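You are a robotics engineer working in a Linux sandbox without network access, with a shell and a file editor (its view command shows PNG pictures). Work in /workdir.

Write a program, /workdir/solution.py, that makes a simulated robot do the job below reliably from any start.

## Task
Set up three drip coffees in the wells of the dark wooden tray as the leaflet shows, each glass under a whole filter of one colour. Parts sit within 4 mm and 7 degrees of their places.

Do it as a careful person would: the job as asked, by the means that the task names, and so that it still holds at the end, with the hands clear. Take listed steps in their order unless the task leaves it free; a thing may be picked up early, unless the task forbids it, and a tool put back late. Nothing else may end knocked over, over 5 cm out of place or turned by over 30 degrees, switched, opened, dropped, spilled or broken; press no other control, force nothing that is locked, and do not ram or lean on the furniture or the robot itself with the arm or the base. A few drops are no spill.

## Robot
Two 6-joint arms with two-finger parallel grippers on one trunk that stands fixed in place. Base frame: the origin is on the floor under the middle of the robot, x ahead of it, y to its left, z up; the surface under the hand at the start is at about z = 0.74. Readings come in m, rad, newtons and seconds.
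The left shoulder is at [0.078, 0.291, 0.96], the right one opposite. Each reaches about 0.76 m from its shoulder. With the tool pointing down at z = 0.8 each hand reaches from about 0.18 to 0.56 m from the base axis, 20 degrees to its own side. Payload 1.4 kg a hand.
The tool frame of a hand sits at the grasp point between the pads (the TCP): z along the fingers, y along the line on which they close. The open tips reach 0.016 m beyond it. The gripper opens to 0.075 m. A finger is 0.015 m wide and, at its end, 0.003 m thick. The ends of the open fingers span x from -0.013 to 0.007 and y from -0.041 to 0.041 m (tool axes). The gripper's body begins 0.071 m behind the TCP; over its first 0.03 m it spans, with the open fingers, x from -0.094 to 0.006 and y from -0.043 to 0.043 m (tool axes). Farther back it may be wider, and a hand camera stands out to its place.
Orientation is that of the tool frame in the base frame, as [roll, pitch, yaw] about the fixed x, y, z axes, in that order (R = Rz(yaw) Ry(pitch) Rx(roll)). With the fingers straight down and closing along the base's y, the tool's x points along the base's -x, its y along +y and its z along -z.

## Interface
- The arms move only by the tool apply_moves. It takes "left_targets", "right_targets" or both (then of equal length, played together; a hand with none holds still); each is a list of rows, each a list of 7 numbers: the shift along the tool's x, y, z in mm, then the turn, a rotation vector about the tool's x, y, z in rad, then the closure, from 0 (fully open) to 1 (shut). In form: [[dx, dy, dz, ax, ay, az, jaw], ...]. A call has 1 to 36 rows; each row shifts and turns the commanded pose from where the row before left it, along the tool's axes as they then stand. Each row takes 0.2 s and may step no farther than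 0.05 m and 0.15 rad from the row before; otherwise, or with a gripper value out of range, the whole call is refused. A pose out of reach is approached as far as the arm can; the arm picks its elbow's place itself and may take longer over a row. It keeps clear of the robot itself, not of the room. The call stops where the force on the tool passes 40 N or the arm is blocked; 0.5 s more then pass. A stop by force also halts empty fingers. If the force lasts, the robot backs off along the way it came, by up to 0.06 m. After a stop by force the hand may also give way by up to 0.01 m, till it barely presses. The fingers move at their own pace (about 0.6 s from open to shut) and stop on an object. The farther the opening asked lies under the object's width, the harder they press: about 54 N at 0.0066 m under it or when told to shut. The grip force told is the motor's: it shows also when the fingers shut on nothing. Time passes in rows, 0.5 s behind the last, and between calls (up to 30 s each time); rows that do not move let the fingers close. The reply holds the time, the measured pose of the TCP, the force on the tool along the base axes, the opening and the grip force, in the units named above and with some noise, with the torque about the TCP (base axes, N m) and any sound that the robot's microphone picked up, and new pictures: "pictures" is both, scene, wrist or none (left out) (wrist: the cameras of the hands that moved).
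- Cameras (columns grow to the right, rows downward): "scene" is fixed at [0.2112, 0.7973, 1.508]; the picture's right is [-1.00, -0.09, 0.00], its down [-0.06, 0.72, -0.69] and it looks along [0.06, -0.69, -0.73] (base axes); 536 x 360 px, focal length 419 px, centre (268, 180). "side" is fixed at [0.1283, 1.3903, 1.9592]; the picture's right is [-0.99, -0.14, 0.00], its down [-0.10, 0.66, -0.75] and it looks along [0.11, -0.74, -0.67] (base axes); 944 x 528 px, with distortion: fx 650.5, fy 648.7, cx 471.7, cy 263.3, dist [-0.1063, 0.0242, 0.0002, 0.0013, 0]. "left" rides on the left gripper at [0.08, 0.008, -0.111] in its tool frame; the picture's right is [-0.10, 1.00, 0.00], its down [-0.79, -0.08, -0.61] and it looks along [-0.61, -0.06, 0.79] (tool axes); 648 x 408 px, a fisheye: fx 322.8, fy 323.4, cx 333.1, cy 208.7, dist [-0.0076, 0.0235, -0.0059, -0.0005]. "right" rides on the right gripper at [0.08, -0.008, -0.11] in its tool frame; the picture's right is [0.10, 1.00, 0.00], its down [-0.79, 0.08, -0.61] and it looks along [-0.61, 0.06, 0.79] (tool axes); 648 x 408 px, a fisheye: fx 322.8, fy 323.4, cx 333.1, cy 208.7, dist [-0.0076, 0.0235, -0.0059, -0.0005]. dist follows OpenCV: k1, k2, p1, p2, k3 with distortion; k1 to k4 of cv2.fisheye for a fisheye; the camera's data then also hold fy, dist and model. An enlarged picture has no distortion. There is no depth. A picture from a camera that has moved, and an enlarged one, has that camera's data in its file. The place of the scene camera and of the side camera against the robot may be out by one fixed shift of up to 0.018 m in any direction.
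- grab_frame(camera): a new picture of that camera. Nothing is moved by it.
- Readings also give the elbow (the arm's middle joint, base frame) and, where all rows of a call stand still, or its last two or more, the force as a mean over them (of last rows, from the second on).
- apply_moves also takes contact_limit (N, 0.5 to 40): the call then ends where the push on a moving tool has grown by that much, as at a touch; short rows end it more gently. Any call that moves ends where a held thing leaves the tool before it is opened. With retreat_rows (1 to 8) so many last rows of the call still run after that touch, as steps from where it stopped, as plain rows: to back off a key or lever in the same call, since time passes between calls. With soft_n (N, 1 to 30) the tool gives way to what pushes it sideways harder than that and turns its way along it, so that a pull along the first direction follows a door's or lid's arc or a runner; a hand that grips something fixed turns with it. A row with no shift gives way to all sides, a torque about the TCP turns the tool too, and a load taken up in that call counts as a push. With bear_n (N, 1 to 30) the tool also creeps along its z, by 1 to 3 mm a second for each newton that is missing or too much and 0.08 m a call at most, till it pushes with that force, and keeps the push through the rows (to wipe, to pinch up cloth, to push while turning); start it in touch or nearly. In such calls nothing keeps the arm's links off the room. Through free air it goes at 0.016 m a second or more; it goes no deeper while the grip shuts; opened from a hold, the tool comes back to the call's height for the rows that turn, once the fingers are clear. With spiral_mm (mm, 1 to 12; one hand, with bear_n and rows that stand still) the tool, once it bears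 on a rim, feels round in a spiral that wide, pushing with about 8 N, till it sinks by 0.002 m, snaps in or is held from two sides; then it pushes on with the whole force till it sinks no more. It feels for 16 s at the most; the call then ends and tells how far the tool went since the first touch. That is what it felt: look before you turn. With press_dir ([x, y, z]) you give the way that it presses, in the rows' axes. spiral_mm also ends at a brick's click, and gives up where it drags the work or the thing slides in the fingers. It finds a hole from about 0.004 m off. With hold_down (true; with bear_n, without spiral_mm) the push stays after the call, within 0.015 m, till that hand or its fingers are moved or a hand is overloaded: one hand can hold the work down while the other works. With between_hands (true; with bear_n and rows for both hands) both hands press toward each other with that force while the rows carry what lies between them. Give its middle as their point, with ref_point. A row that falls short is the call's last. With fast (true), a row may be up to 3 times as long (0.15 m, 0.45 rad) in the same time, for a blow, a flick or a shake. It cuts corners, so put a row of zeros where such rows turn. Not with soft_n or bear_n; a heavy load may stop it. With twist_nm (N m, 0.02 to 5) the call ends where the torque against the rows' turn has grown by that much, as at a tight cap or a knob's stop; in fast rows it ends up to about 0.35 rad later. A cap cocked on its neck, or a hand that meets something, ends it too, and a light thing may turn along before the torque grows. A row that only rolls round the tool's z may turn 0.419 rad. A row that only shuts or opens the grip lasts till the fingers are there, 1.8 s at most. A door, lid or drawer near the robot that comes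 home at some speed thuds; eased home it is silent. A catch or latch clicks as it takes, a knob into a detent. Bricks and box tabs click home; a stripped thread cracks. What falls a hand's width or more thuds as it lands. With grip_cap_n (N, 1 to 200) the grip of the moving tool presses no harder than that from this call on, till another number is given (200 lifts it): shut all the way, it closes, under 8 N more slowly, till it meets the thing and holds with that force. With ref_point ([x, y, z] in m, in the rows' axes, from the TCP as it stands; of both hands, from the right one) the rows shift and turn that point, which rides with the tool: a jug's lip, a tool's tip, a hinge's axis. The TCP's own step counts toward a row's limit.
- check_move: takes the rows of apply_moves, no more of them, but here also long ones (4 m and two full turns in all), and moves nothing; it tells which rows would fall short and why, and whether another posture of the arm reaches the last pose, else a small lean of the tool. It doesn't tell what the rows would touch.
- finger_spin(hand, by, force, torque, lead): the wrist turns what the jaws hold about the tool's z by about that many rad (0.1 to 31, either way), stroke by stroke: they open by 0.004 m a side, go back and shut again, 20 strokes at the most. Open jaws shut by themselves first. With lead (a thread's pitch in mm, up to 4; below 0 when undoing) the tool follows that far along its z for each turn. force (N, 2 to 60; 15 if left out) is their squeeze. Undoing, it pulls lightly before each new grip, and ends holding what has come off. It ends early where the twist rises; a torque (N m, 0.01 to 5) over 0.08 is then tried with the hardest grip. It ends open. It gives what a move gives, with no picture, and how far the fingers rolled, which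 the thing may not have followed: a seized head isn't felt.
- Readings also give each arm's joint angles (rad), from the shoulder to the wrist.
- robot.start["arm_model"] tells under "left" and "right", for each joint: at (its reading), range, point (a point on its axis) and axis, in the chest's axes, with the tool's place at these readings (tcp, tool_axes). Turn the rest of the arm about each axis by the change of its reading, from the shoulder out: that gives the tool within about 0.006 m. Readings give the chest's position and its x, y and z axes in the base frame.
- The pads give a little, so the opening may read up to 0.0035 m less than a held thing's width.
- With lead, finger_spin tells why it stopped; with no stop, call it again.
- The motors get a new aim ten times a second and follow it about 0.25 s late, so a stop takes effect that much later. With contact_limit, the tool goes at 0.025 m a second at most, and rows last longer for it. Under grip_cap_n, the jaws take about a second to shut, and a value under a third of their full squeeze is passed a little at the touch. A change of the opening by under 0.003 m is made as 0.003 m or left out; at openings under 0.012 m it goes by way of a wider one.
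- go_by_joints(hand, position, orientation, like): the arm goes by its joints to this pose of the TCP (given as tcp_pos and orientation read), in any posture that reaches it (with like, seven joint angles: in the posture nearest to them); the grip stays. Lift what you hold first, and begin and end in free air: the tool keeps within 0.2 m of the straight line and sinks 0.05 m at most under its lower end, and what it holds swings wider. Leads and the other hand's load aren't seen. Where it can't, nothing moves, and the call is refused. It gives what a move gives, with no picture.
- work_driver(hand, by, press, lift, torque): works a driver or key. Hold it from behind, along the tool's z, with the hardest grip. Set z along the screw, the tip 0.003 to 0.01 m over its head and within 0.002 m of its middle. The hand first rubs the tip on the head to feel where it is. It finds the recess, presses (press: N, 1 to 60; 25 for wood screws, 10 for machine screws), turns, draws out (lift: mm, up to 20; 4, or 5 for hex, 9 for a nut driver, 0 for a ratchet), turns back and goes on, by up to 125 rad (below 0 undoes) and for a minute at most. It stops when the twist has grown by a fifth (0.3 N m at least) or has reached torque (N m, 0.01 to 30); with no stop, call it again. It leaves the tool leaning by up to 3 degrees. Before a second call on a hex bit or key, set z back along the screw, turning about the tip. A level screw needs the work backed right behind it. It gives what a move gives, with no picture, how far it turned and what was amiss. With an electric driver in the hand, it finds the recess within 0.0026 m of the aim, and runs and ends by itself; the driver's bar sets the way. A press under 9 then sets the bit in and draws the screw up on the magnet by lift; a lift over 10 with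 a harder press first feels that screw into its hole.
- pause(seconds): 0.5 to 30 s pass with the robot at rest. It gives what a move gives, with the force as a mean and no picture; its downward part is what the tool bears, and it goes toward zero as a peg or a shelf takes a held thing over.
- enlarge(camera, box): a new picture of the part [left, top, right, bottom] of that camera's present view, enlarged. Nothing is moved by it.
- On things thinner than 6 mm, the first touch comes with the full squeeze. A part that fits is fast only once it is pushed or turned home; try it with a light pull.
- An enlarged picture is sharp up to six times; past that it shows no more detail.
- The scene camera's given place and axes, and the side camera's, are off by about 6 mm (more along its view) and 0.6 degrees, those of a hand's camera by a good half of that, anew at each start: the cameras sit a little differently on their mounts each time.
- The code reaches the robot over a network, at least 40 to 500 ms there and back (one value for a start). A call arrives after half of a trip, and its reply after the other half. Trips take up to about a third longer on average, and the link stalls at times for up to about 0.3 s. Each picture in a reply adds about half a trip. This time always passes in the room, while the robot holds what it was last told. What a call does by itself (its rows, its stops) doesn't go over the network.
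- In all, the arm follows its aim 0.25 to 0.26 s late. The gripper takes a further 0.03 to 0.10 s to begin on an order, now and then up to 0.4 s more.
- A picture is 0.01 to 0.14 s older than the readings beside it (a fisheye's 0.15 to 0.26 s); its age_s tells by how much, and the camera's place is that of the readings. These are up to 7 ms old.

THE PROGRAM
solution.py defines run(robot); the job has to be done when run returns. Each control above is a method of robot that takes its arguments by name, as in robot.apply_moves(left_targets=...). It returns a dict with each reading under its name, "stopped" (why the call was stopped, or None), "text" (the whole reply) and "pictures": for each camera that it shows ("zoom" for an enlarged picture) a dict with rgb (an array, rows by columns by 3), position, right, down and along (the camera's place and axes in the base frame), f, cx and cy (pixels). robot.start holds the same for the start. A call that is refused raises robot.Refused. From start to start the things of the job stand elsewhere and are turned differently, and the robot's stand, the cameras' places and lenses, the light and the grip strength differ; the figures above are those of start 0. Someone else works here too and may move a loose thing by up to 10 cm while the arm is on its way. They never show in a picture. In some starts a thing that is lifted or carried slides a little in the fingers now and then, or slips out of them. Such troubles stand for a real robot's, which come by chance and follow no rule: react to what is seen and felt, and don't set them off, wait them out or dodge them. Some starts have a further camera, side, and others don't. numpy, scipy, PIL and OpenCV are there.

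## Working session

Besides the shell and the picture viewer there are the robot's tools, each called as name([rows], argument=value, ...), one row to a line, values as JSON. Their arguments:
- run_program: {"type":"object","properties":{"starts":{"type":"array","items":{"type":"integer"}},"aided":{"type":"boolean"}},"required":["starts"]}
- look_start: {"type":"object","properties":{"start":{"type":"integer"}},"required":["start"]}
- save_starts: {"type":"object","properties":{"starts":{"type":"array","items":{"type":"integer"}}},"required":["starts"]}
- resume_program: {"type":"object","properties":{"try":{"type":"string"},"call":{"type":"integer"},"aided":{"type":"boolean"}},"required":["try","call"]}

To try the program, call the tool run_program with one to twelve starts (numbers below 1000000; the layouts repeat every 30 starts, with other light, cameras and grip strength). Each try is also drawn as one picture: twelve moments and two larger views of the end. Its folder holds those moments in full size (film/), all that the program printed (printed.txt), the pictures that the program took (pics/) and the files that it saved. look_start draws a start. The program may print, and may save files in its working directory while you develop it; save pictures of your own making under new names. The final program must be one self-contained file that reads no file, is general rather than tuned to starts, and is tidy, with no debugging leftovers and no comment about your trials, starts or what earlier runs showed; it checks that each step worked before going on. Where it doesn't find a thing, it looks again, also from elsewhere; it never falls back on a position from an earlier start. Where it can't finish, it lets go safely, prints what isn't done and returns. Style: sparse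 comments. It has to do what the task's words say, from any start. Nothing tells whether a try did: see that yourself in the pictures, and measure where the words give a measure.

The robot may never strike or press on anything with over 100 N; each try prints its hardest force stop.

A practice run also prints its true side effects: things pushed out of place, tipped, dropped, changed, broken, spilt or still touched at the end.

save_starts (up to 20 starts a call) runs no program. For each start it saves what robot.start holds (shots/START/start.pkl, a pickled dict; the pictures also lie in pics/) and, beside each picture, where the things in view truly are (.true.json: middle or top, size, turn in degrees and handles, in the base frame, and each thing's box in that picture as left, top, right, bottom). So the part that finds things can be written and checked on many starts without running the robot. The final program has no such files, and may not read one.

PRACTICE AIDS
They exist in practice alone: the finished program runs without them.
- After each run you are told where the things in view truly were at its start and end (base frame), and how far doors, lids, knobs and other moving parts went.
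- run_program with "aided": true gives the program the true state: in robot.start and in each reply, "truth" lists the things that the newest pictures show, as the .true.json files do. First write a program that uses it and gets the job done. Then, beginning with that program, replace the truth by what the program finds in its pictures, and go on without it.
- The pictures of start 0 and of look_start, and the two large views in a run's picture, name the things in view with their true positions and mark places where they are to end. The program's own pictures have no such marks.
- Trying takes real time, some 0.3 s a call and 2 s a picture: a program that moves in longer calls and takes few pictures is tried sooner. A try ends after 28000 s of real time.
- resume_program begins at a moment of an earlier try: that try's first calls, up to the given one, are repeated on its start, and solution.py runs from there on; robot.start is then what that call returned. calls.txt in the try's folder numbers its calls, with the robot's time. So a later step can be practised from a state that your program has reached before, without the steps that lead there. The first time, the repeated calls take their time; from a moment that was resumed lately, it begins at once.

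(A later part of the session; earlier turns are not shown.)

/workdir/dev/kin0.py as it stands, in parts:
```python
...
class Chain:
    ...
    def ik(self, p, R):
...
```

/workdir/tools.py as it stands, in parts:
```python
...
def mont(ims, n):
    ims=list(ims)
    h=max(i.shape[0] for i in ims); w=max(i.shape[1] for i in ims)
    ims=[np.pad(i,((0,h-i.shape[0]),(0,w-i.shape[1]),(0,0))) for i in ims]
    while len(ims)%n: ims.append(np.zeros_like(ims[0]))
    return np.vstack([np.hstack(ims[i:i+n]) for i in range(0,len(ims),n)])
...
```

run_program(starts=[0,2,7,12], aided=true)

```text
start 0: the program ran to its end; ended at 157 s after 143 calls; force stops 0; side effects: none; picture: runs/008_start0/film.png
truly, at the start (base frame, m): coffee tray middle [0.412, 0.048, 0.749], turned 95.0 degrees; coffee glass middle [0.273, 0.281, 0.779], turned 164.0 degrees; red filter plate middle [0.349, 0.43, 0.772], turned -89.0 degrees; red filter chamber middle [0.484, -0.232, 0.768], turned -47.0 degrees; red filter press middle [0.203, -0.113, 0.756], turned 118.0 degrees; red filter lid middle [0.318, -0.391, 0.754], turned 46.0 degrees; coffee glass middle [0.622, 0.258, 0.779], turned 136.0 degrees; gold filter plate middle [0.469, 0.432, 0.772], turned -89.0 degrees; gold filter chamber middle [0.294, -0.162, 0.768], turned 87.0 degrees; gold filter press middle [0.235, 0.042, 0.756], turned 26.0 degrees; gold filter lid middle [0.312, -0.272, 0.754], turned -101.0 degrees; coffee glass middle [0.501, 0.32, 0.779], turned -112.0 degrees; blue filter plate middle [0.229, 0.427, 0.772], turned -89.0 degrees; blue filter chamber middle [0.535, -0.045, 0.768], turned 101.0 degrees; blue filter press middle [0.252, 0.171, 0.756], turned 96.0 degrees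; blue filter lid middle [0.534, -0.369, 0.754], turned 118.0 degrees
truly, at the end (base frame, m): coffee tray middle [0.412, 0.048, 0.749], turned 95.0 degrees; coffee glass middle [0.273, 0.281, 0.779], turned 164.0 degrees; red filter plate middle [0.349, 0.43, 0.772], turned -89.0 degrees; red filter chamber middle [0.484, -0.232, 0.768], turned -47.0 degrees; red filter press middle [0.203, -0.113, 0.756], turned 118.0 degrees; red filter lid middle [0.318, -0.391, 0.754], turned 46.0 degrees; coffee glass middle [0.622, 0.258, 0.779], turned 136.0 degrees; gold filter plate middle [0.469, 0.432, 0.772], turned -89.0 degrees; gold filter chamber middle [0.294, -0.162, 0.768], turned 87.0 degrees; gold filter press middle [0.235, 0.042, 0.756], turned 26.0 degrees; gold filter lid middle [0.312, -0.272, 0.754], turned -101.0 degrees; coffee glass middle [0.501, 0.32, 0.779], turned -112.0 degrees; blue filter plate middle [0.229, 0.427, 0.772], turned -89.0 degrees; blue filter chamber middle [0.535, -0.045, 0.768], turned 101.0 degrees; blue filter press middle [0.252, 0.171, 0.756], turned 96.0 degrees; blue filter lid middle [0.534, -0.369, 0.754], turned 118.0 degrees
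[0, 0, 648, 408] (648, 648, 3) 151.1 323.8 323.8 [ 0.8629  0.0549 -0.5024]
[0, 0, 324, 204] (648, 648, 3) 304.3 652.3 652.3 [ 0.8629  0.0549 -0.5024]
[233, 60, 433, 260] (648, 648, 3) 936.4 324.0 487.0 [ 0.8628  0.0549 -0.5025]
[233, 0, 433, 125] (648, 648, 3) 862.3 324.2 775.3 [ 0.8628  0.0549 -0.5025]
[133, 0, 533, 200] (648, 648, 3) 379.2 324.1 497.7 [ 0.8628  0.0549 -0.5025]

start 2: the program ran to its end; ended at 135 s after 143 calls; force stops 0; side effects: none; picture: runs/008_start2/film.png
truly, at the start (base frame, m): coffee tray middle [0.43, -0.05, 0.749], turned -90.0 degrees; coffee glass middle [0.544, 0.249, 0.779], turned -2.0 degrees; red filter plate middle [0.445, 0.382, 0.772], turned -105.0 degrees; red filter chamber middle [0.517, -0.298, 0.768], turned 87.0 degrees; red filter press middle [0.573, -0.09, 0.756], turned 165.0 degrees; red filter lid middle [0.62, -0.389, 0.754], turned 33.0 degrees; coffee glass middle [0.32, 0.208, 0.779], turned 60.0 degrees; gold filter plate middle [0.561, 0.351, 0.772], turned -105.0 degrees; gold filter chamber middle [0.278, -0.043, 0.768], turned -27.0 degrees; gold filter press middle [0.547, -0.197, 0.756], turned -41.0 degrees; gold filter lid middle [0.316, -0.181, 0.754], turned -14.0 degrees; coffee glass middle [0.534, 0.066, 0.779], turned 96.0 degrees; blue filter plate middle [0.329, 0.413, 0.772], turned -105.0 degrees; blue filter chamber middle [0.375, -0.313, 0.768], turned 54.0 degrees; blue filter press middle [0.307, 0.092, 0.756], turned -136.0 degrees; blue filter lid middle [0.443, -0.454, 0.754], turned -112.0 degrees
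truly, at the end (base frame, m): coffee tray middle [0.43, -0.05, 0.749], turned -90.0 degrees; coffee glass middle [0.544, 0.249, 0.779], turned -2.0 degrees; red filter plate middle [0.445, 0.382, 0.772], turned -105.0 degrees; red filter chamber middle [0.517, -0.298, 0.768], turned 87.0 degrees; red filter press middle [0.573, -0.09, 0.756], turned 165.0 degrees; red filter lid middle [0.62, -0.389, 0.754], turned 33.0 degrees; coffee glass middle [0.32, 0.208, 0.779], turned 60.0 degrees; gold filter plate middle [0.561, 0.351, 0.772], turned -105.0 degrees; gold filter chamber middle [0.278, -0.043, 0.768], turned -27.0 degrees; gold filter press middle [0.547, -0.197, 0.756], turned -41.0 degrees; gold filter lid middle [0.316, -0.181, 0.754], turned -14.0 degrees; coffee glass middle [0.534, 0.066, 0.779], turned 96.0 degrees; blue filter plate middle [0.329, 0.413, 0.772], turned -105.0 degrees; blue filter chamber middle [0.375, -0.313, 0.768], turned 54.0 degrees; blue filter press middle [0.307, 0.092, 0.756], turned -136.0 degrees; blue filter lid middle [0.443, -0.454, 0.754], turned -112.0 degrees
[0, 0, 648, 408] (648, 648, 3) 151.1 323.8 323.8 [ 0.8663  0.071  -0.4944]
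[0, 0, 324, 204] (648, 648, 3) 304.3 652.3 652.3 [ 0.8662  0.071  -0.4945]
[233, 60, 433, 260] (648, 648, 3) 936.4 324.0 487.0 [ 0.8663  0.071  -0.4945]
[233, 0, 433, 125] (648, 648, 3) 862.3 324.2 775.3 [ 0.8663  0.0709 -0.4944]
[133, 0, 533, 200] (648, 648, 3) 379.2 324.1 497.7 [ 0.8663  0.0709 -0.4944]

start 7: the program ran to its end; ended at 149 s after 143 calls; force stops 0; side effects: none; picture: runs/008_start7/film.png
truly, at the start (base frame, m): coffee tray middle [0.426, -0.017, 0.749], turned -90.0 degrees; coffee glass middle [0.556, 0.093, 0.779], turned 148.0 degrees; red filter plate middle [0.405, 0.385, 0.772], turned -92.0 degrees; red filter chamber middle [0.409, -0.272, 0.768], turned -167.0 degrees; red filter press middle [0.559, -0.009, 0.756], turned -55.0 degrees; red filter lid middle [0.294, -0.29, 0.754], turned 55.0 degrees; coffee glass middle [0.304, 0.138, 0.779], turned 119.0 degrees; gold filter plate middle [0.525, 0.381, 0.772], turned -92.0 degrees; gold filter chamber middle [0.401, -0.422, 0.768], turned 170.0 degrees; gold filter press middle [0.296, -0.138, 0.756], turned -95.0 degrees; gold filter lid middle [0.551, -0.304, 0.754], turned -35.0 degrees; coffee glass middle [0.672, 0.289, 0.779], turned -10.0 degrees; blue filter plate middle [0.286, 0.389, 0.772], turned -92.0 degrees; blue filter chamber middle [0.435, -0.521, 0.768], turned -140.0 degrees; blue filter press middle [0.406, 0.215, 0.756], turned -67.0 degrees; blue filter lid middle [0.534, -0.129, 0.754], turned -91.0 degrees
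truly, at the end (base frame, m): coffee tray middle [0.426, -0.017, 0.749], turned -90.0 degrees; coffee glass middle [0.556, 0.093, 0.779], turned 148.0 degrees; red filter plate middle [0.405, 0.385, 0.772], turned -92.0 degrees; red filter chamber middle [0.409, -0.272, 0.768], turned -167.0 degrees; red filter press middle [0.559, -0.009, 0.756], turned -55.0 degrees; red filter lid middle [0.294, -0.29, 0.754], turned 55.0 degrees; coffee glass middle [0.304, 0.138, 0.779], turned 119.0 degrees; gold filter plate middle [0.525, 0.381, 0.772], turned -92.0 degrees; gold filter chamber middle [0.401, -0.422, 0.768], turned 170.0 degrees; gold filter press middle [0.296, -0.138, 0.756], turned -95.0 degrees; gold filter lid middle [0.551, -0.304, 0.754], turned -35.0 degrees; coffee glass middle [0.672, 0.289, 0.779], turned -10.0 degrees; blue filter plate middle [0.286, 0.389, 0.772], turned -92.0 degrees; blue filter chamber middle [0.435, -0.521, 0.768], turned -140.0 degrees; blue filter press middle [0.406, 0.215, 0.756], turned -67.0 degrees; blue filter lid middle [0.534, -0.129, 0.754], turned -91.0 degrees
[0, 0, 648, 408] (648, 648, 3) 151.1 323.8 323.8 [ 0.8649  0.0499 -0.4996]
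[0, 0, 324, 204] (648, 648, 3) 304.3 652.3 652.3 [ 0.8649  0.0499 -0.4995]
[233, 60, 433, 260] (648, 648, 3) 936.4 324.0 487.0 [ 0.865   0.0499 -0.4994]
[233, 0, 433, 125] (648, 648, 3) 862.3 324.2 775.3 [ 0.865   0.0499 -0.4994]
[133, 0, 533, 200] (648, 648, 3) 379.2 324.1 497.7 [ 0.8651  0.0498 -0.4993]

start 12: the program ran to its end; ended at 172 s after 143 calls; force stops 0; side effects: none; picture: runs/008_start12/film.png
truly, at the start (base frame, m): coffee tray middle [0.422, 0.066, 0.749], turned 93.0 degrees; coffee glass middle [0.297, 0.212, 0.779], turned 135.0 degrees; red filter plate middle [0.529, 0.527, 0.772], turned -103.0 degrees; red filter chamber middle [0.303, -0.093, 0.768], turned -165.0 degrees; red filter press middle [0.293, -0.009, 0.756], turned -66.0 degrees; red filter lid middle [0.311, -0.219, 0.754], turned 89.0 degrees; coffee glass middle [0.311, 0.324, 0.779], turned 85.0 degrees; gold filter plate middle [0.646, 0.499, 0.772], turned -103.0 degrees; gold filter chamber middle [0.582, 0.014, 0.768], turned 150.0 degrees; gold filter press middle [0.576, -0.084, 0.756], turned 43.0 degrees; gold filter lid middle [0.398, -0.211, 0.754], turned 73.0 degrees; coffee glass middle [0.569, 0.126, 0.779], turned -71.0 degrees; blue filter plate middle [0.412, 0.554, 0.772], turned -103.0 degrees; blue filter chamber middle [0.408, -0.355, 0.768], turned 108.0 degrees; blue filter press middle [0.486, 0.305, 0.756], turned -59.0 degrees; blue filter lid middle [0.605, -0.284, 0.754], turned -97.0 degrees
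truly, at the end (base frame, m): coffee tray middle [0.422, 0.066, 0.749], turned 93.0 degrees; coffee glass middle [0.297, 0.212, 0.779], turned 135.0 degrees; red filter plate middle [0.529, 0.527, 0.772], turned -103.0 degrees; red filter chamber middle [0.303, -0.093, 0.768], turned -165.0 degrees; red filter press middle [0.293, -0.009, 0.756], turned -66.0 degrees; red filter lid middle [0.311, -0.219, 0.754], turned 89.0 degrees; coffee glass middle [0.311, 0.324, 0.779], turned 85.0 degrees; gold filter plate middle [0.646, 0.499, 0.772], turned -103.0 degrees; gold filter chamber middle [0.582, 0.014, 0.768], turned 150.0 degrees; gold filter press middle [0.576, -0.084, 0.756], turned 43.0 degrees; gold filter lid middle [0.398, -0.211, 0.754], turned 73.0 degrees; coffee glass middle [0.569, 0.126, 0.779], turned -71.0 degrees; blue filter plate middle [0.412, 0.554, 0.772], turned -103.0 degrees; blue filter chamber middle [0.408, -0.355, 0.768], turned 108.0 degrees; blue filter press middle [0.486, 0.305, 0.756], turned -59.0 degrees; blue filter lid middle [0.605, -0.284, 0.754], turned -97.0 degrees
[0, 0, 648, 408] (648, 648, 3) 151.1 323.8 323.8 [ 0.8704  0.0766 -0.4863]
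[0, 0, 324, 204] (648, 648, 3) 304.3 652.3 652.3 [ 0.8704  0.0766 -0.4862]
[233, 60, 433, 260] (648, 648, 3) 936.4 324.0 487.0 [ 0.8704  0.0765 -0.4862]
[233, 0, 433, 125] (648, 648, 3) 862.3 324.2 775.3 [ 0.8705  0.0765 -0.4861]
[133, 0, 533, 200] (648, 648, 3) 379.2 324.1 497.7 [ 0.8705  0.0764 -0.4861]
```

```bash
cd /workdir; ls runs; du -sh runs; df -h . | tail -1
```

```text
003_start5
004_start5
005_start0
006_start5
007_start5
008_start0
008_start12
008_start2
008_start7
575M	runs
/dev/vda        252G  2.2G   79G   3% /
```

```bash
cd /workdir; cat > dev/vis0.py <<'EOF'
import numpy as np, cv2
from scipy.spatial.transform import Rotation as Ro
UP = np.array([0.0, 0.0, 1.0])
def unit(v):
    v = np.asarray(v, float)
    return v / np.maximum(np.linalg.norm(v, axis=-1, keepdims=True),1e-12)
def rot(v): return Ro.from_rotvec(v).as_matrix()
def rotvec(R): return Ro.from_matrix(R).as_rotvec()
SH = dict(
 press=dict(body=[(0,0),(24.5,0),(24.5,3.5),(23.3,3.5),(23.3,1.5),(2.5,1.5),(2.5,19),(5.5,21),(5.5,32.3),(0,32.3)],
            rings=[(24.5,0),(24.5,3.5),(5.5,32.3)], sides=[(5.5,22,5.5,31),(2.5,5,2.5,18)]),
 lid=dict(body=[(0,0),(25,0),(25,6),(31,6),(31,7.2),(5,11.5),(5,15),(7,17),(7,27.5),(0,27.5)],
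            rings=[(31,6),(31,7.2),(7,27.5),(7,17)], sides=[(7,18,7,26)]),
 chamber=dict(body=[(0,0),(26.5,0),(27.7,2.5),(27.7,53.5),(29.3,53.5),(29.3,56),(26.3,56),(26.3,15),(0,15)],
            rings=[(27.7,2.5),(29.3,56),(26.3,56)], sides=[(27.7,5,27.7,52)]),
 plate=dict(body=[(0,0),(25.5,0),(25.5,6),(41,6),(41,9),(39.8,9),(39.8,7.5),(31,7.5),(31,16),(29.3,16),(29.3,7.5),(24,7.5),(24,1.5),(0,1.5)],
            rings=[(41,6),(41,9),(31,16),(29.3,16),(31,7.5)], sides=[]),
 glass=dict(body=[(0,9),(23.5,9),(24.5,20),(0,20)],
            rings=[(31,78),(29,78),(24.5,20),(23.5,9),(26,0)], sides=[(26.5,6,30.8,75)]),
)
def hidden(body, P, C):
    """P (n,3), C (3) in part frame, mm"""
    D = C - P; L = np.linalg.norm(D, axis=1); D = D / L[:, None]
    b = np.array(body, float); r0, z0 = b[:-1].T; dr, dz = np.diff(b, axis=0).T
    dz = np.where(np.abs(dz) < .01, .01, dz)
    k = dr / dz
    R0 = r0 + k * (P[:, 2:3] - z0); R1 = k * D[:, 2:3]
    A = (D[:, :2] ** 2).sum(1)[:, None] - R1 ** 2; B = (P[:, :2] * D[:, :2]).sum(1)[:, None] - R0 * R1; Cc = (P[:, :2] ** 2).sum(1)[:, None] - R0 ** 2
    disc = B * B - A * Cc; s = np.sqrt(np.maximum(disc, 0)); out = np.zeros(len(P), bool)
    for sg in (1, -1):
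        t = (-B + sg * s) / A; u = (P[:, 2:3] + t * D[:, 2:3] - z0) / dz
        out |= ((disc > 0) & (t > .25) & (t < L[:, None]) & (u >= 0) & (u <= 1)).any(1)
    return out
def contour(kind, C, sh=None):
    s = (sh or SH)[kind]; P, T, ids = [], [], []
    for i, (r, z) in enumerate(s['rings']):
        a = np.linspace(0, 2 * np.pi, int(max(16, r * 2.4)), endpoint=False)
        P.append(np.c_[r * np.cos(a), r * np.sin(a), z + 0 * a]); T.append(np.c_[-np.sin(a), np.cos(a), 0 * a]); ids.append(0 * a + i)
    for i, (r0, z0, r1, z1) in enumerate(s['sides']):
        k = (r1 - r0) / (z1 - z0); c = (r0 + k * (C[2] - z0)) / np.hypot(*C[:2])
        if abs(c) > .95: continue
        for sg in (1, -1):
            a = np.arctan2(C[1], C[0]) + sg * np.arccos(c); z = np.linspace(z0, z1, int((z1 - z0) / 2.5) + 2); r = r0 + k * (z - z0) + .02
            P.append(np.c_[r * np.cos(a), r * np.sin(a), z]); T.append(np.tile(unit([k * np.cos(a), k * np.sin(a), 1]), (len(z), 1))); ids.append(0 * z + 10 + i)
    P, T, ids = np.vstack(P), np.vstack(T), np.concatenate(ids).astype(int)
    ok = ~hidden(s['body'], P, C)
    return P[ok], T[ok], ids[ok]
class View:
    def __init__(s, pic):
        s.rgb = pic['rgb']; s.p = np.array(pic['position'], float)
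        U, _, V = np.linalg.svd(np.array([pic['right'], pic['down'], pic['along']]).T); s.R = U @ V
        s.p0, s.R0 = s.p.copy(), s.R.copy()
        s.f = pic['f']; s.c = np.array([pic['cx'], pic['cy']]) - .5
        im = cv2.GaussianBlur(s.rgb.astype(np.float32), (0, 0), .8); l = np.log(im + 12)
        s.feat = np.dstack([l.mean(2) * .6, (l[..., 0] - l[..., 1]) * 1.5, (l[..., 2] - l[..., 1]) * 1.2]).astype(np.float32)
        s.free = cv2.erode((cv2.GaussianBlur(im.max(2), (0, 0), 1) > 0).astype(np.uint8), np.ones((9, 9)), borderValue=0)
    def px(s, X):
        Y = (X - s.p) @ s.R
        return s.c + s.f * Y[..., :2] / np.maximum(Y[..., 2:], 1e-3)
    def samp(s, im, uv):
        return cv2.remap(im, uv[..., 0].astype(np.float32), uv[..., 1].astype(np.float32), cv2.INTER_LINEAR, borderMode=cv2.BORDER_REPLICATE)
def frame(axis):
    v = np.cross(UP, axis); n = np.linalg.norm(v)
    return rot(v / n * np.arctan2(n, axis[2])) if n > 1e-9 else np.eye(3)
def points(v, kind, pos, axis=UP, sh=None):
    F = frame(axis); P, T, ids = contour(kind, F.T @ (v.p - pos) * 1000, sh)
    X = pos + P @ F.T / 1000; uv = v.px(X); t = unit(v.px(X + T @ F.T * 1e-4) - uv); n = np.c_[t[:, 1], -t[:, 0]]
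    ok = (uv > 5).all(1) & (uv < np.array(v.rgb.shape[1::-1]) - 6).all(1) & ((X - v.p) @ v.R[:, 2] > .03)
    ok[ok] = v.free[uv[ok, 1].astype(int), uv[ok, 0].astype(int)] > 0
    Y = (X - v.p) @ v.R
    G = (np.c_[n, -(n * Y[:, :2]).sum(1) / Y[:, 2]] * v.f / Y[:, 2:]) @ v.R.T
    return X[ok], uv[ok], n[ok], G[ok], ids[ok]
def profile(v, uv, n, W):
    s = np.arange(-W - .5, W + 1, .5); t = np.c_[-n[:, 1], n[:, 0]]
    I = sum(v.samp(v.feat, uv[:, None] + s[:, None] * n[:, None] + k * t[:, None]) for k in (-2, 0, 2)) / 3
    return s[1:-1], np.linalg.norm(I[:, 2:] - I[:, :-2], axis=2)
def measure(v, uv, n, sig):
    s, g = profile(v, uv, n, np.ceil(2.5 * sig + 1))
    pk = np.zeros_like(g, bool); pk[:, 1:-1] = (g[:, 1:-1] >= g[:, :-2]) & (g[:, 1:-1] > g[:, 2:])
    w = pk * g * g / (g * g + .03 ** 2) * np.exp(-.5 * (s / sig) ** 2)
    j = np.clip(w.argmax(1), 1, len(s) - 2); i = np.arange(len(j)); a, b, c = g[i, j - 1], g[i, j], g[i, j + 1]
    return s[j] + .25 * (a - c) / np.minimum(a - 2 * b + c, -1e-6) * pk[i, j], w[i, j], b
def draw(v, objs, sh=None, k=1):
    im = cv2.resize(v.rgb[:, :, ::-1].copy(), None, fx=k, fy=k, interpolation=cv2.INTER_CUBIC)
    for o in objs:
        for u in points(v, *o, sh=sh)[1]: cv2.circle(im, tuple(((u + .5) * k * 16 - 8).astype(int)), 14, (0, 255, 0), -1, cv2.LINE_AA, 4)
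    return im
EOF
cat > dev/cal1.py <<'EOF'
import sys; sys.path.insert(0,'dev'); sys.path.insert(0,'.')
from vis0 import *; from tools import *
def objs_of(T): return [(t['name'].split()[-1],np.array([*t['centre'][:2],t['foot_top_z'][0]]),UP) for t in T if 'tray' not in t['name']]
def mask_fingers(v):
    d=(cv2.GaussianBlur(v.rgb.max(2),(0,0),1.5)<95)&(v.rgb.max(2).astype(int)-v.rgb.min(2)<38)
    d=cv2.morphologyEx(d.astype(np.uint8),cv2.MORPH_OPEN,np.ones((5,5)))
    n,lab=cv2.connectedComponents(d); m=np.isin(lab,[l for l in set(lab[-3]) if l])
    v.free&=1-cv2.dilate(m.astype(np.uint8),np.ones((11,11)))
def omaps(v,tol):
    gx=cv2.Sobel(v.feat,-1,1,0)/8; gy=cv2.Sobel(v.feat,-1,0,1)/8
    a=(gx*gx-gy*gy).sum(2); b=2*(gx*gy).sum(2); m=(gx*gx+gy*gy).sum(2)+.03**2
    M=[np.maximum((a*np.cos(2*t)+b*np.sin(2*t))/m,0)**2 for t in np.arange(12)*np.pi/12]
    return np.array([cv2.GaussianBlur(cv2.dilate(x.astype(np.float32),np.ones((tol,tol)))-cv2.blur(cv2.dilate(x.astype(np.float32),np.ones((tol,tol))),(31,31))*.7,(0,0),1.5) for x in M])
def coarse(v,objs,tcp):
    P=[points(v,*o) for o in objs]; X=np.vstack([p[0] for p in P])[::2]; n=np.vstack([p[2] for p in P])[::2]
    if len(X)<60: return False
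    b=np.round(np.arctan2(n[:,1],n[:,0])/np.pi*12).astype(int)%12; M=omaps(v,7); H=v.rgb.shape[0]
    def score(W,D):
        Rs=Ro.from_rotvec(W).as_matrix(); ps=tcp+Rs@(v.p0-tcp)+D; Y=np.einsum('knj,kji->kni',X-ps[:,None],Rs@v.R0)
        uv=np.clip(v.c+v.f*Y[...,:2]/Y[...,2:],0,H-1).astype(int); return M[b,uv[...,1],uv[...,0]].mean(1)
    rs=np.random.RandomState(0); x=np.c_[rs.randn(8000,3)*.045,rs.randn(8000,3)*.005]
    for it in range(7):
        s=score(x[:,:3],x[:,3:]); top=x[np.argsort(-s)[:40 if it<3 else 10]]
        x=np.repeat(top,2500//len(top),0); x=np.vstack([top,x+rs.randn(len(x),6)*np.r_[[.012]*3,[.002]*3]*.7**it])
    Rw=rot(top[0,:3]); v.p=tcp+Rw@(v.p0-tcp)+top[0,3:]; v.R=Rw@v.R0; return True
def refine(v,objs,sh=None,sigs=(4,3,2,1.5,1,1,1)):
    off=np.zeros((len(objs),3))
    for sig in sigs:
        N=6+2*len(objs); H=np.diag(np.r_[[1/.02**2]*3,[1/.1**2]*3,[1/.0004**2]*(N-6)]); g=np.zeros(N); g[6:]=-off[:,:2].ravel()/.0004**2; ws=[]
        for k,o in enumerate(objs):
            X,uv,n,G,ids=points(v,o[0],o[1]+off[k],o[2],sh)
            if len(X)<15: continue
            d,w,_=measure(v,uv,n,sig); J=np.zeros((len(X),N)); J[:,:3]=-G; J[:,3:6]=-np.cross(X-v.p,G); J[:,6+2*k:8+2*k]=G[:,:2]
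            H+=J.T@(J*w[:,None])/(sig**2*2); g+=J.T@(w*d)/(sig**2*2); ws.append(w)
        if not ws: return 0,0,None,off
        x=np.linalg.solve(H,g); v.p=v.p+x[:3]; v.R=rot(x[3:6])@v.R; off[:,:2]+=x[6:].reshape(-1,2)
    return np.concatenate(ws).mean(),len(ws),np.linalg.inv(H)[:6,:6],off
if __name__=='__main__':
    np.set_printoptions(precision=1,suppress=True,linewidth=160)
    res=[]
    for st in sys.argv[1:]:
        D=pickle.load(open(glob.glob(f'runs/008_start{st}/cal.pkl')[0],'rb')); objs=objs_of(D['truth']); ims=[]
        for i,d in enumerate(D['views']):
            if d['tag']!='wide': continue
            v=View(d['pic']); mask_fingers(v)
            if not coarse(v,objs,d['p']): continue
            q,n,C,off=refine(v,objs)
            dR=v.R@v.R0.T; dt=v.p+dR@(d['p']-v.p0)-d['p']
            print(st,i,d['hand'],'q %.2f'%q,n,'rot',np.degrees(rotvec(dR)),'tool',np.degrees(d['R'].T@rotvec(dR)),'tcp',dt*1000,'sd',np.degrees(np.sqrt(np.diag(C)[3:])))
            res.append(dict(st=st,i=i,q=q,n=n,p=v.p,R=v.R,p0=v.p0,R0=v.R0,C=C,off=off,d={k:x for k,x in d.items() if k!='pic'}))
            ims.append(draw(v,objs))
        cv2.imwrite(f'v/cal{st}.png',mont(ims[::4],3))
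    pickle.dump(res,open('dev/cal1.pkl','wb'))
EOF
time python3 dev/cal1.py 0 2 7 12 > v/log.txt; head -48 v/log.txt
```

```text
0 3 left q 0.59 5 rot [-0.8  1.4  0.9] tool [-0.8  1.5 -0.5] tcp [ 2.9 -7.6 -3.1] sd [0.1 0.1 0.1]
0 5 left q 0.64 8 rot [2.3 1.1 0.6] tool [-0.5  2.6 -0.5] tcp [ 2.8  8.4 -3.5] sd [0.1 0.1 0.1]
0 7 left q 0.65 7 rot [2.5 0.7 0.9] tool [-0.3  2.6 -0.8] tcp [ 3.2  7.  -3.5] sd [0.1 0.1 0.1]
0 9 left q 0.59 8 rot [-0.3  1.8  0.5] tool [-0.3  1.9 -0.4] tcp [ 1.9 -2.9 -1.5] sd [0.  0.1 0. ]
0 11 left q 0.60 7 rot [0.2 1.6 1. ] tool [-1.3  1.3 -0.3] tcp [ 3. -3. -2.] sd [0.1 0.1 0.1]
0 13 left q 0.59 6 rot [-0.7  1.7  0.7] tool [-0.8  1.8 -0.3] tcp [ 2.6 -5.4 -1. ] sd [0.1 0.1 0.1]
0 15 left q 0.63 6 rot [0.3 1.8 1.1] tool [-1.   1.6 -1.1] tcp [ 3.6 -3.8 -0.4] sd [0.1 0.1 0.1]
0 17 left q 0.59 12 rot [1.4 0.6 0.3] tool [-1.3  0.8  0.4] tcp [ 5.9  6.4 -4.9] sd [0. 0. 0.]
0 19 left q 0.64 8 rot [2.3 1.  0.3] tool [-0.1  2.4 -0.6] tcp [ 0.5  4.  -3.9] sd [0.1 0.1 0.1]
0 21 left q 0.59 3 rot [-1.   2.4  0.3] tool [ 0.3  2.5 -0.8] tcp [ 0.5 -3.6 -0.6] sd [0.1 0.1 0.2]
0 23 left q 0.62 4 rot [-0.6  0.8  0.5] tool [-0.2  1.  -0.5] tcp [ 2.  -2.9 -0.8] sd [0.1 0.1 0.1]
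0 25 left q 0.63 11 rot [1.6 1.2 0.6] tool [-1.1  1.7 -0.4] tcp [ 3.3  4.6 -4.3] sd [0.1 0.1 0. ]
0 30 right q 0.55 10 rot [-0.1  0.5 -2.1] tool [-0.   0.4  2.1] tcp [-8.  -5.8  9.4] sd [0.  0.1 0. ]
0 32 right q 0.71 5 rot [ 0.5 -0.4 -1.8] tool [-0.4 -0.3  1.9] tcp [-7.7  3.5  7.9] sd [0.1 0.2 0.1]
0 36 right q 0.71 4 rot [ 1.1 -0.3 -1.7] tool [-0.5  0.2  2. ] tcp [-6.5  5.4  8.3] sd [0.2 0.2 0.1]
0 38 right q 0.55 12 rot [ 0.   1.2 -1.8] tool [-0.1  0.6  2.1] tcp [ -6.6 -10.4   5.7] sd [0.  0.1 0. ]
0 40 right q 0.56 14 rot [ 0.6  0.3 -1.7] tool [-0.  -0.   1.8] tcp [-11.   -3.9   5.2] sd [0.  0.1 0. ]
0 42 right q 0.52 14 rot [ 0.9  0.7 -1.2] tool [-0.1  0.1  1.7] tcp [-11.8  -6.1   2.7] sd [0. 0. 0.]
0 44 right q 0.65 3 rot [ 0.7  0.5 -2. ] tool [-0.5  0.3  2.1] tcp [-8.1 -0.7 10.1] sd [0.1 0.3 0.1]
0 46 right q 0.71 7 rot [ 0.   0.7 -2.1] tool [-0.5  0.2  2.1] tcp [-4.6 -8.8  7.5] sd [0.1 0.1 0. ]
0 48 right q 0.52 13 rot [ 0.1  1.1 -1.6] tool [0.  0.5 1.9] tcp [ -8.1 -11.5   3.4] sd [0. 0. 0.]
0 50 right q 0.52 11 rot [-0.3  1.6 -1.3] tool [-0.4  0.5  1.9] tcp [ -3.5 -12.4   1.2] sd [0. 0. 0.]
0 52 right q 0.59 10 rot [-0.2  0.1 -2.2] tool [0.2 0.2 2.2] tcp [-5.9 -7.1  4.8] sd [0.1 0.1 0. ]
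2 3 left q 0.64 9 rot [ 2.5 -3.8 -2.3] tool [-2.9 -2.3  3.5] tcp [8.5 3.8 6.4] sd [0.1 0.1 0.1]
2 5 left q 0.61 4 rot [ 4.   1.8 -0.4] tool [-2.9 -1.7  2.8] tcp [-8.2 -1.7 10.2] sd [0.1 0.2 0.2]
2 7 left q 0.64 8 rot [ 4.2 -0.6 -2.1] tool [-2.9  2.   3.2] tcp [5.1 3.6 6.1] sd [0.  0.1 0. ]
2 9 left q 0.69 4 rot [ 4.3  0.8 -3.2] tool [-3.7  1.6  3.6] tcp [ 4.2 -0.6  7.9] sd [0.1 0.1 0.1]
2 11 left q 0.67 8 rot [ 3.5 -3.6 -0.1] tool [-3.5  0.4  3.5] tcp [7.4 3.2 4.5] sd [0.1 0.1 0.1]
2 13 left q 0.54 3 rot [ 4.8 -0.5  0.4] tool [-3.7  0.2  3.1] tcp [-1.4  1.1  6.1] sd [0.1 0.1 0.1]
2 15 left q 0.60 3 rot [ 4.4  1.4 -0.5] tool [-3.2 -0.2  3.3] tcp [-6.7  1.1  8.9] sd [0.1 0.2 0.2]
2 17 left q 0.62 3 rot [ 3.9  0.2 -2. ] tool [-2.4 -1.9  3.2] tcp [-5.4  3.2 10. ] sd [0.1 0.1 0.2]
2 19 left q 0.64 11 rot [ 3.2 -3.7 -1.4] tool [-2.4 -2.8  3.6] tcp [5.4 3.4 7.6] sd [0. 0. 0.]
2 21 left q 0.70 8 rot [ 2.3 -4.4 -3.3] tool [-4.7  0.8  3.6] tcp [10.8 -5.9  4.5] sd [0.1 0.1 0.1]
2 23 left q 0.60 4 rot [ 4.7  0.4 -1.4] tool [-3.5  0.3  3.4] tcp [0.6 1.2 6.6] sd [0.1 0.1 0.1]
2 25 left q 0.59 14 rot [ 3.8 -1.7 -2.9] tool [-4.   0.2  3.1] tcp [6.1 4.7 5.7] sd [0.  0.1 0. ]
2 30 right q 0.85 3 rot [ 1.1 -5.2 -4.7] tool [-2.1 -3.2  6. ] tcp [ 3.6 -3.6  6.5] sd [0.2 0.2 0.2]
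2 32 right q 0.69 10 rot [ 2.3 -2.1 -5.3] tool [ 1.3 -3.1  5.2] tcp [-4.  -0.5  3.3] sd [0.  0.1 0. ]
2 34 right q 0.76 7 rot [ 3.  -4.2 -4.8] tool [-2.4 -3.1  5.7] tcp [0.5 3.7 4.4] sd [0.1 0.1 0.1]
2 36 right q 0.64 12 rot [ 5.5 -2.1 -4. ] tool [-2.1 -3.   6.1] tcp [-5.4  7.8  7.6] sd [0. 0. 0.]
2 38 right q 0.65 9 rot [ 4.  -0.2 -5.3] tool [ 0.4 -3.7  5.5] tcp [-12.6   7.2   1.5] sd [0.  0.1 0.1]
2 40 right q 0.73 8 rot [ 1.2 -3.7 -5.4] tool [-0.6 -3.8  5.4] tcp [-0.8  2.7  2.2] sd [0.1 0.1 0.1]
2 42 right q 0.69 7 rot [ 5.3 -1.9 -4.6] tool [-2.8 -1.8  6.4] tcp [-5.3  9.9  3.8] sd [0.  0.1 0.1]
2 44 right q 0.65 10 rot [ 4.  -0.8 -5.5] tool [-2.1 -2.6  6. ] tcp [-10.1  10.3   1.5] sd [0.  0.1 0. ]
2 46 right q 0.71 11 rot [ 3.1 -2.3 -5.4] tool [-3.  -2.1  5.6] tcp [-6.1  9.9 -0.1] sd [0.  0.1 0. ]
2 48 right q 0.65 11 rot [ 5.9  0.  -4.4] tool [-2.7 -2.5  6.4] tcp [-11.6  10.1   4.8] sd [0.  0.1 0. ]
2 50 right q 0.83 5 rot [ 3.9 -4.3 -4.1] tool [-2.5 -2.7  6.2] tcp [1.  3.6 6.2] sd [0.1 0.1 0.1]
2 52 right q 0.64 11 rot [ 2.8 -2.  -4.2] tool [ 1.1 -3.2  4.2] tcp [-3.8 -1.8  6.6] sd [0.  0.1 0. ]
7 3 left q 0.61 6 rot [ 2.5 -2.8 -2.6] tool [-1.7 -1.9  3.8] tcp [ 2.4 -3.3  5.3] sd [0.1 0.1 0.1]
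real	2m34.740s
user	2m19.628s
sys	0m15.265s
```

View /workdir/v/cal0.png

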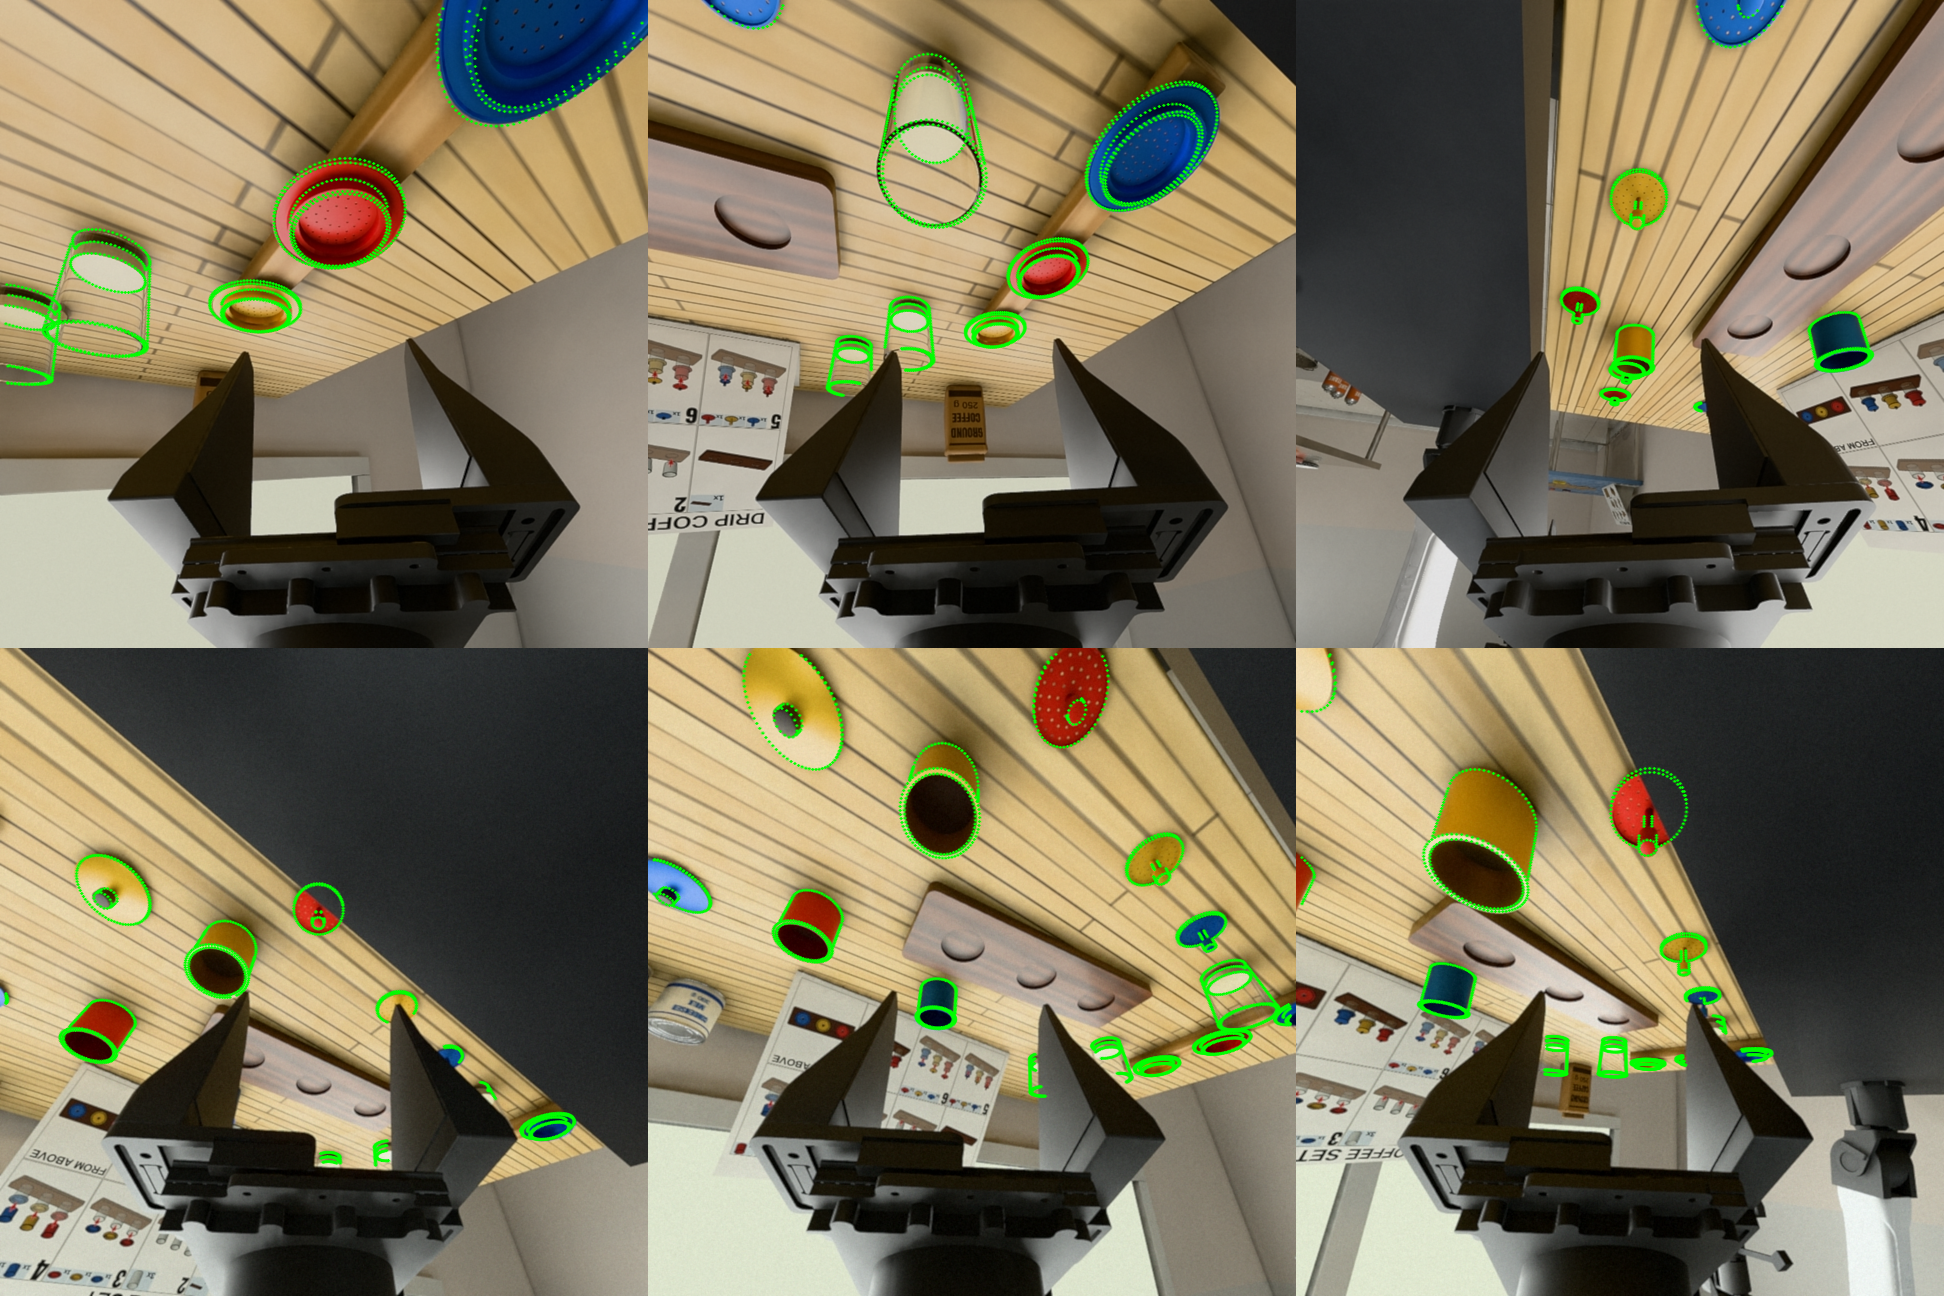

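```bash
cd /workdir; cat > dev/cal2.py <<'EOF'
import sys; sys.path.insert(0,'dev'); sys.path.insert(0,'.')
from kin0 import *; from tools import *
np.set_printoptions(precision=1,suppress=True,linewidth=170,floatmode='fixed',sign=' ')
res=pickle.load(open('dev/cal1.pkl','rb'))
f=lambda a:' '.join('%5.1f'%x for x in a)
for st in ('2','7'):
  D=pickle.load(open(f'runs/008_start{st}/cal.pkl','rb'))
  for h in ('left','right'):
    ch=Chain(D['start']['arm_model'][h],np.array(D['start']['chest position']))
    print(st,h,'   q | cmd-read | true-read')
    for r in res:
        d=r['d']
        if r['st']!=st or d['hand']!=h: continue
        dR=r['R']@r['R0'].T; p=r['p']+dR@(d['p']-r['p0'])
        q=ch.ik(d['p'],d['R'])[0]; qc=ch.ik(d['cp'],d['cR'])[0]; qt=ch.ik(p,dR@d['R'])[0]
        print(' '.join('%4.0f'%x for x in np.degrees(q)),'|',' '.join('%5.2f'%x for x in np.degrees(qc-q)),'|',f(np.degrees(qt-q)),'|',f((p-d['p'])*1000))
EOF
python3 dev/cal2.py
```

```text
2 left    q | cmd-read | true-read
 -60   18   91   55   10  -32 | -0.26  0.58 -0.26 -0.77  0.95 -0.14 |  -0.6  -0.2  -1.0   0.8   3.9   3.0 |   8.5   3.8   6.4
   7    9   99   42   24  -34 | -0.31 -0.48 -0.64 -0.37  0.86 -0.67 |  -2.0  -1.3  -0.5   2.9   4.4   0.7 |  -8.2  -1.7  10.2
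  -3   40   45   81   -9   33 | -0.34  0.69 -0.61  0.41 -0.41  0.27 |  -1.1   1.3  -3.5   2.1   3.8   2.1 |   5.1   3.6   6.1
   6   57   28   88   -2   16 |  0.04  0.56 -0.09  0.35  0.65 -0.76 |  -1.7   3.3  -7.9   5.0   4.2   1.9 |   4.2  -0.6   7.9
 -45   30   80   27   -4    4 | -0.04 -1.04  0.35 -0.56 -0.05 -0.14 |  -0.7   0.3  -1.5   1.2   4.0   3.0 |   7.4   3.2   4.5
  -4   21   94   21   -2    2 |  0.10 -1.17  0.24 -0.20  0.55 -0.19 |  -1.8  -0.8  -0.3   1.1   5.0   1.9 |  -1.4   1.1   6.1
  15    2  100   38    3   -4 |  0.19 -0.82  0.30  0.58  0.85 -0.30 |  -1.6  -1.5  -0.4   2.0   4.3   2.1 |  -6.7   1.1   8.9
   2   45   34   81   11  -29 | -0.30  0.93 -0.93  0.65  0.57 -0.62 |  -0.9  -1.6   0.7   0.5   3.3   2.4 |  -5.4   3.2  10.0
 -66   23   91   41   28  -45 | -0.54 -0.43  0.28 -0.60  1.21 -0.63 |  -0.8   0.0  -1.0   1.0   4.0   2.9 |   5.4   3.4   7.6
 -63   38   64   74    0    9 |  0.22  0.78 -0.81  0.54 -0.67  0.34 |  -1.2   2.1  -4.3   2.2   4.8   2.4 |  10.8  -5.9   4.5
  -3   29   67   57    2   -4 |  0.07 -0.70 -0.80 -0.66  0.62 -0.37 |  -1.5   0.6  -2.4   2.4   4.2   2.0 |   0.6   1.2   6.6
 -13   16   98   62   -1   14 | -0.30 -1.01  0.23  0.29 -0.47  0.21 |  -1.3  -0.3  -0.9   0.3   4.0   1.8 |   6.1   4.7   5.7
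2 right    q | cmd-read | true-read
 -22   23   73   62   -7   18 | -0.02  0.43 -0.41 -0.56 -0.52  0.48 |  -1.2  -2.9   3.4  -4.4   1.4   4.5 |   3.6  -3.6   6.5
   3   31   61   74   11  -40 |  0.20  0.80 -0.64  0.47  0.24 -0.42 |  -0.9  -3.7   5.2  -4.7   1.0   5.0 |  -4.0  -0.5   3.3
   3   14  100   49   -5   18 | -0.23 -0.73  0.39 -0.63 -0.51  0.38 |  -0.6  -3.6   4.0  -4.3   1.4   4.8 |   0.5   3.7   4.4
  27  -21  127   43   -9   15 |  0.02 -0.23  0.17  0.09 -0.59 -0.30 |   0.6  -4.5   2.2  -1.2   0.7   6.1 |  -5.4   7.8   7.6
  48   17   91   54    6  -19 |  0.21  0.53 -0.90  0.94  0.65 -0.64 |   1.3  -3.4   4.8  -5.1   0.1   7.1 | -12.6   7.2   1.5
  -3   16   82   79    1   -7 | -0.21 -0.09 -0.62  0.62 -0.40  0.45 |  -0.7  -3.7   3.8  -3.8   1.0   4.8 |  -0.8   2.7   2.2
  37   32   68   59  -15   35 |  0.24  0.91 -0.61 -0.64 -0.72  0.55 |   0.6  -3.3   5.0  -4.8   0.8   6.2 |  -5.3   9.9   3.8
  50   21   88   62   -4   20 |  0.64 -0.71  0.30  0.17  0.38 -0.36 |   1.2  -2.9   3.8  -4.0   0.7   7.0 | -10.1  10.3   1.5
  35   48   35   95   -1   38 | -0.24  0.58  0.71  0.10  0.66  0.58 |   0.7  -5.7   9.9  -7.7   0.8   6.2 |  -6.1   9.9  -0.1
  52    3  104   46  -13   25 |  0.33 -0.60  0.61 -0.49 -0.79 -0.47 |   1.6  -3.3   3.3  -3.3   0.4   7.1 | -11.6  10.1   4.8
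   3   28   70   54  -12   21 | -0.09  0.69 -0.59  0.44  0.43 -0.31 |  -0.5  -3.4   4.7  -4.9   1.5   5.0 |   1.0   3.6   6.2
 -11    4  110   43   21  -40 |  0.05 -0.58  0.65 -0.57  0.39 -0.43 |  -1.7  -3.1   2.7  -2.5   1.8   3.8 |  -3.8  -1.8   6.6
7 left    q | cmd-read | true-read
 -44   37   61   57   11  -24 | -0.18  1.00 -0.85 -0.03  0.53  0.45 |  -1.2   0.2  -1.2   0.1   2.8   2.9 |   2.4  -3.3   5.3
 -24    6  109   39   22  -37 |  0.10 -0.09 -0.29 -0.23  0.59 -0.69 |  -2.2  -0.5  -0.9   0.9   2.9   2.2 |  -0.0  -4.1   8.3
  15    5   95   62    5  -13 | -0.07 -0.33 -1.27  0.97 -0.42  0.23 |  -3.2  -1.4  -0.7   1.4   4.2   1.0 |  -0.7  -5.6  10.9
  10   22   75   50  -10   15 | -0.45  0.56 -0.43 -0.55 -0.39  0.19 |  -1.8  -0.5  -1.9   2.2   3.9   2.3 |   0.9  -1.7  11.2
 -39   49   25   87   -1    2 | -0.22  0.63 -0.26  0.58  0.62 -0.45 |  -1.9  -0.3  -0.9  -0.0   3.4   2.1 |  -0.8  -5.7   7.0
   9   27   65   82   -4   33 |  0.02 -0.81  0.33 -0.26 -0.67  0.48 |  -1.4  -0.1  -1.4   0.8   2.0   2.8 |   4.1  -1.1   7.2
  16   15   81   67   -7   25 |  0.02 -0.86  0.54 -0.46 -0.48 -0.40 |  -1.5  -0.9  -0.9   1.1   2.5   2.5 |   0.8  -0.5   9.5
 -39   31   74   51   -2    3 | -0.02  1.00 -1.06 -0.15  0.50 -0.29 |  -1.2  -0.1  -1.1   0.2   2.4   3.2 |   3.7  -3.3   6.2
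 -32   -2  105   56  -16   38 |  0.43 -0.54  0.51  0.94 -0.79  0.56 |  -2.4  -1.3   0.2  -0.9   3.2   1.6 |   1.7  -4.6   5.9
  11   33   69   52    9  -18 |  0.35  0.73 -0.16 -0.35  0.33 -0.14 |  -1.4  -0.5  -1.4   1.9   2.2   2.7 |  -0.4  -3.4   9.8
  16   16   86   69    9  -42 |  0.30 -0.96  0.71  0.55 -0.34 -0.20 |  -2.2  -0.8  -1.1   1.5   2.9   1.7 |   0.2  -3.9   9.5
  -0   55   32   59   -3    5 | -0.21  0.61  0.26 -0.99 -0.56  0.67 |  -1.8  -2.9   3.7  -2.0   6.1  -2.9 |  -3.4  -2.7   9.0
7 right    q | cmd-read | true-read
   4    8   98   53  -12   29 |  0.12  0.41  0.36 -0.34 -0.54  0.49 |  -1.5   1.4  -2.2   3.5   1.6   3.4 |  -2.6  -2.1  -0.1
  47  -17  136   29  -28   36 |  0.18 -1.24  1.14 -1.16 -0.68 -0.01 |  -2.6  -0.0   0.6   1.1   1.8   1.7 |  -1.7  -9.8  -6.1
  12  -26  132   41  -14   19 | -0.72 -0.41 -0.63  0.50  1.08 -0.53 |  -2.3   0.7  -0.6   1.9   2.2   2.3 |  -4.3  -2.7  -2.8
 -24   27   63   84   -0   -1 |  0.05  0.89 -0.75  0.69  0.50 -0.12 |  -0.4   1.8  -3.5   3.8   0.9   4.0 |  -0.5   3.6   4.6
  -3   21  100   16   13  -13 |  0.29 -0.91  0.67 -0.90  0.67 -0.23 |  -1.6   1.2  -1.6   3.0   1.9   3.3 |  -4.7  -5.0  -6.0
  -2  -19  116   55   21  -35 | -0.10 -0.13 -0.20  1.04  0.85 -0.78 |  -2.9   1.8  -0.9   2.1   2.4   1.9 |  -4.3  -4.9  -3.1
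 -16   23   79   65   -4   19 | -0.23  0.45 -0.34  0.89 -0.55  0.34 |  -0.5   1.7  -2.6   3.4   1.4   3.9 |  -0.7   3.6   0.4
 -20   -0  108   30   10  -11 | -0.44 -0.78  0.26 -0.36  1.10 -0.61 |  -0.8   1.4  -1.2   2.3   1.4   4.1 |  -2.8   2.9  -5.3
 -21   21   70   78   -6   31 | -0.16  0.87 -0.66  0.48 -0.52  0.44 |  -0.3   2.4  -3.6   3.9   1.5   3.8 |   1.9   4.1   1.1
  29   -8  103   65   25  -47 |  0.30 -0.25 -0.07 -0.47  0.62 -0.45 |  -3.9   1.8  -1.2   3.3   2.3   0.3 |   0.3 -13.8  -3.4
 -20   18   89   57  -13   40 | -0.06  0.95 -0.78  0.32 -0.74  0.80 |   0.1   1.2  -1.9   3.1   1.2   4.3 |   0.5   6.5  -0.3
  -7   -7  114   66   -3   19 |  0.38 -0.57  0.46  0.31  0.61 -0.21 |  -1.1   0.4  -1.0   2.2   0.8   3.6 |  -3.0   1.2   3.0
```

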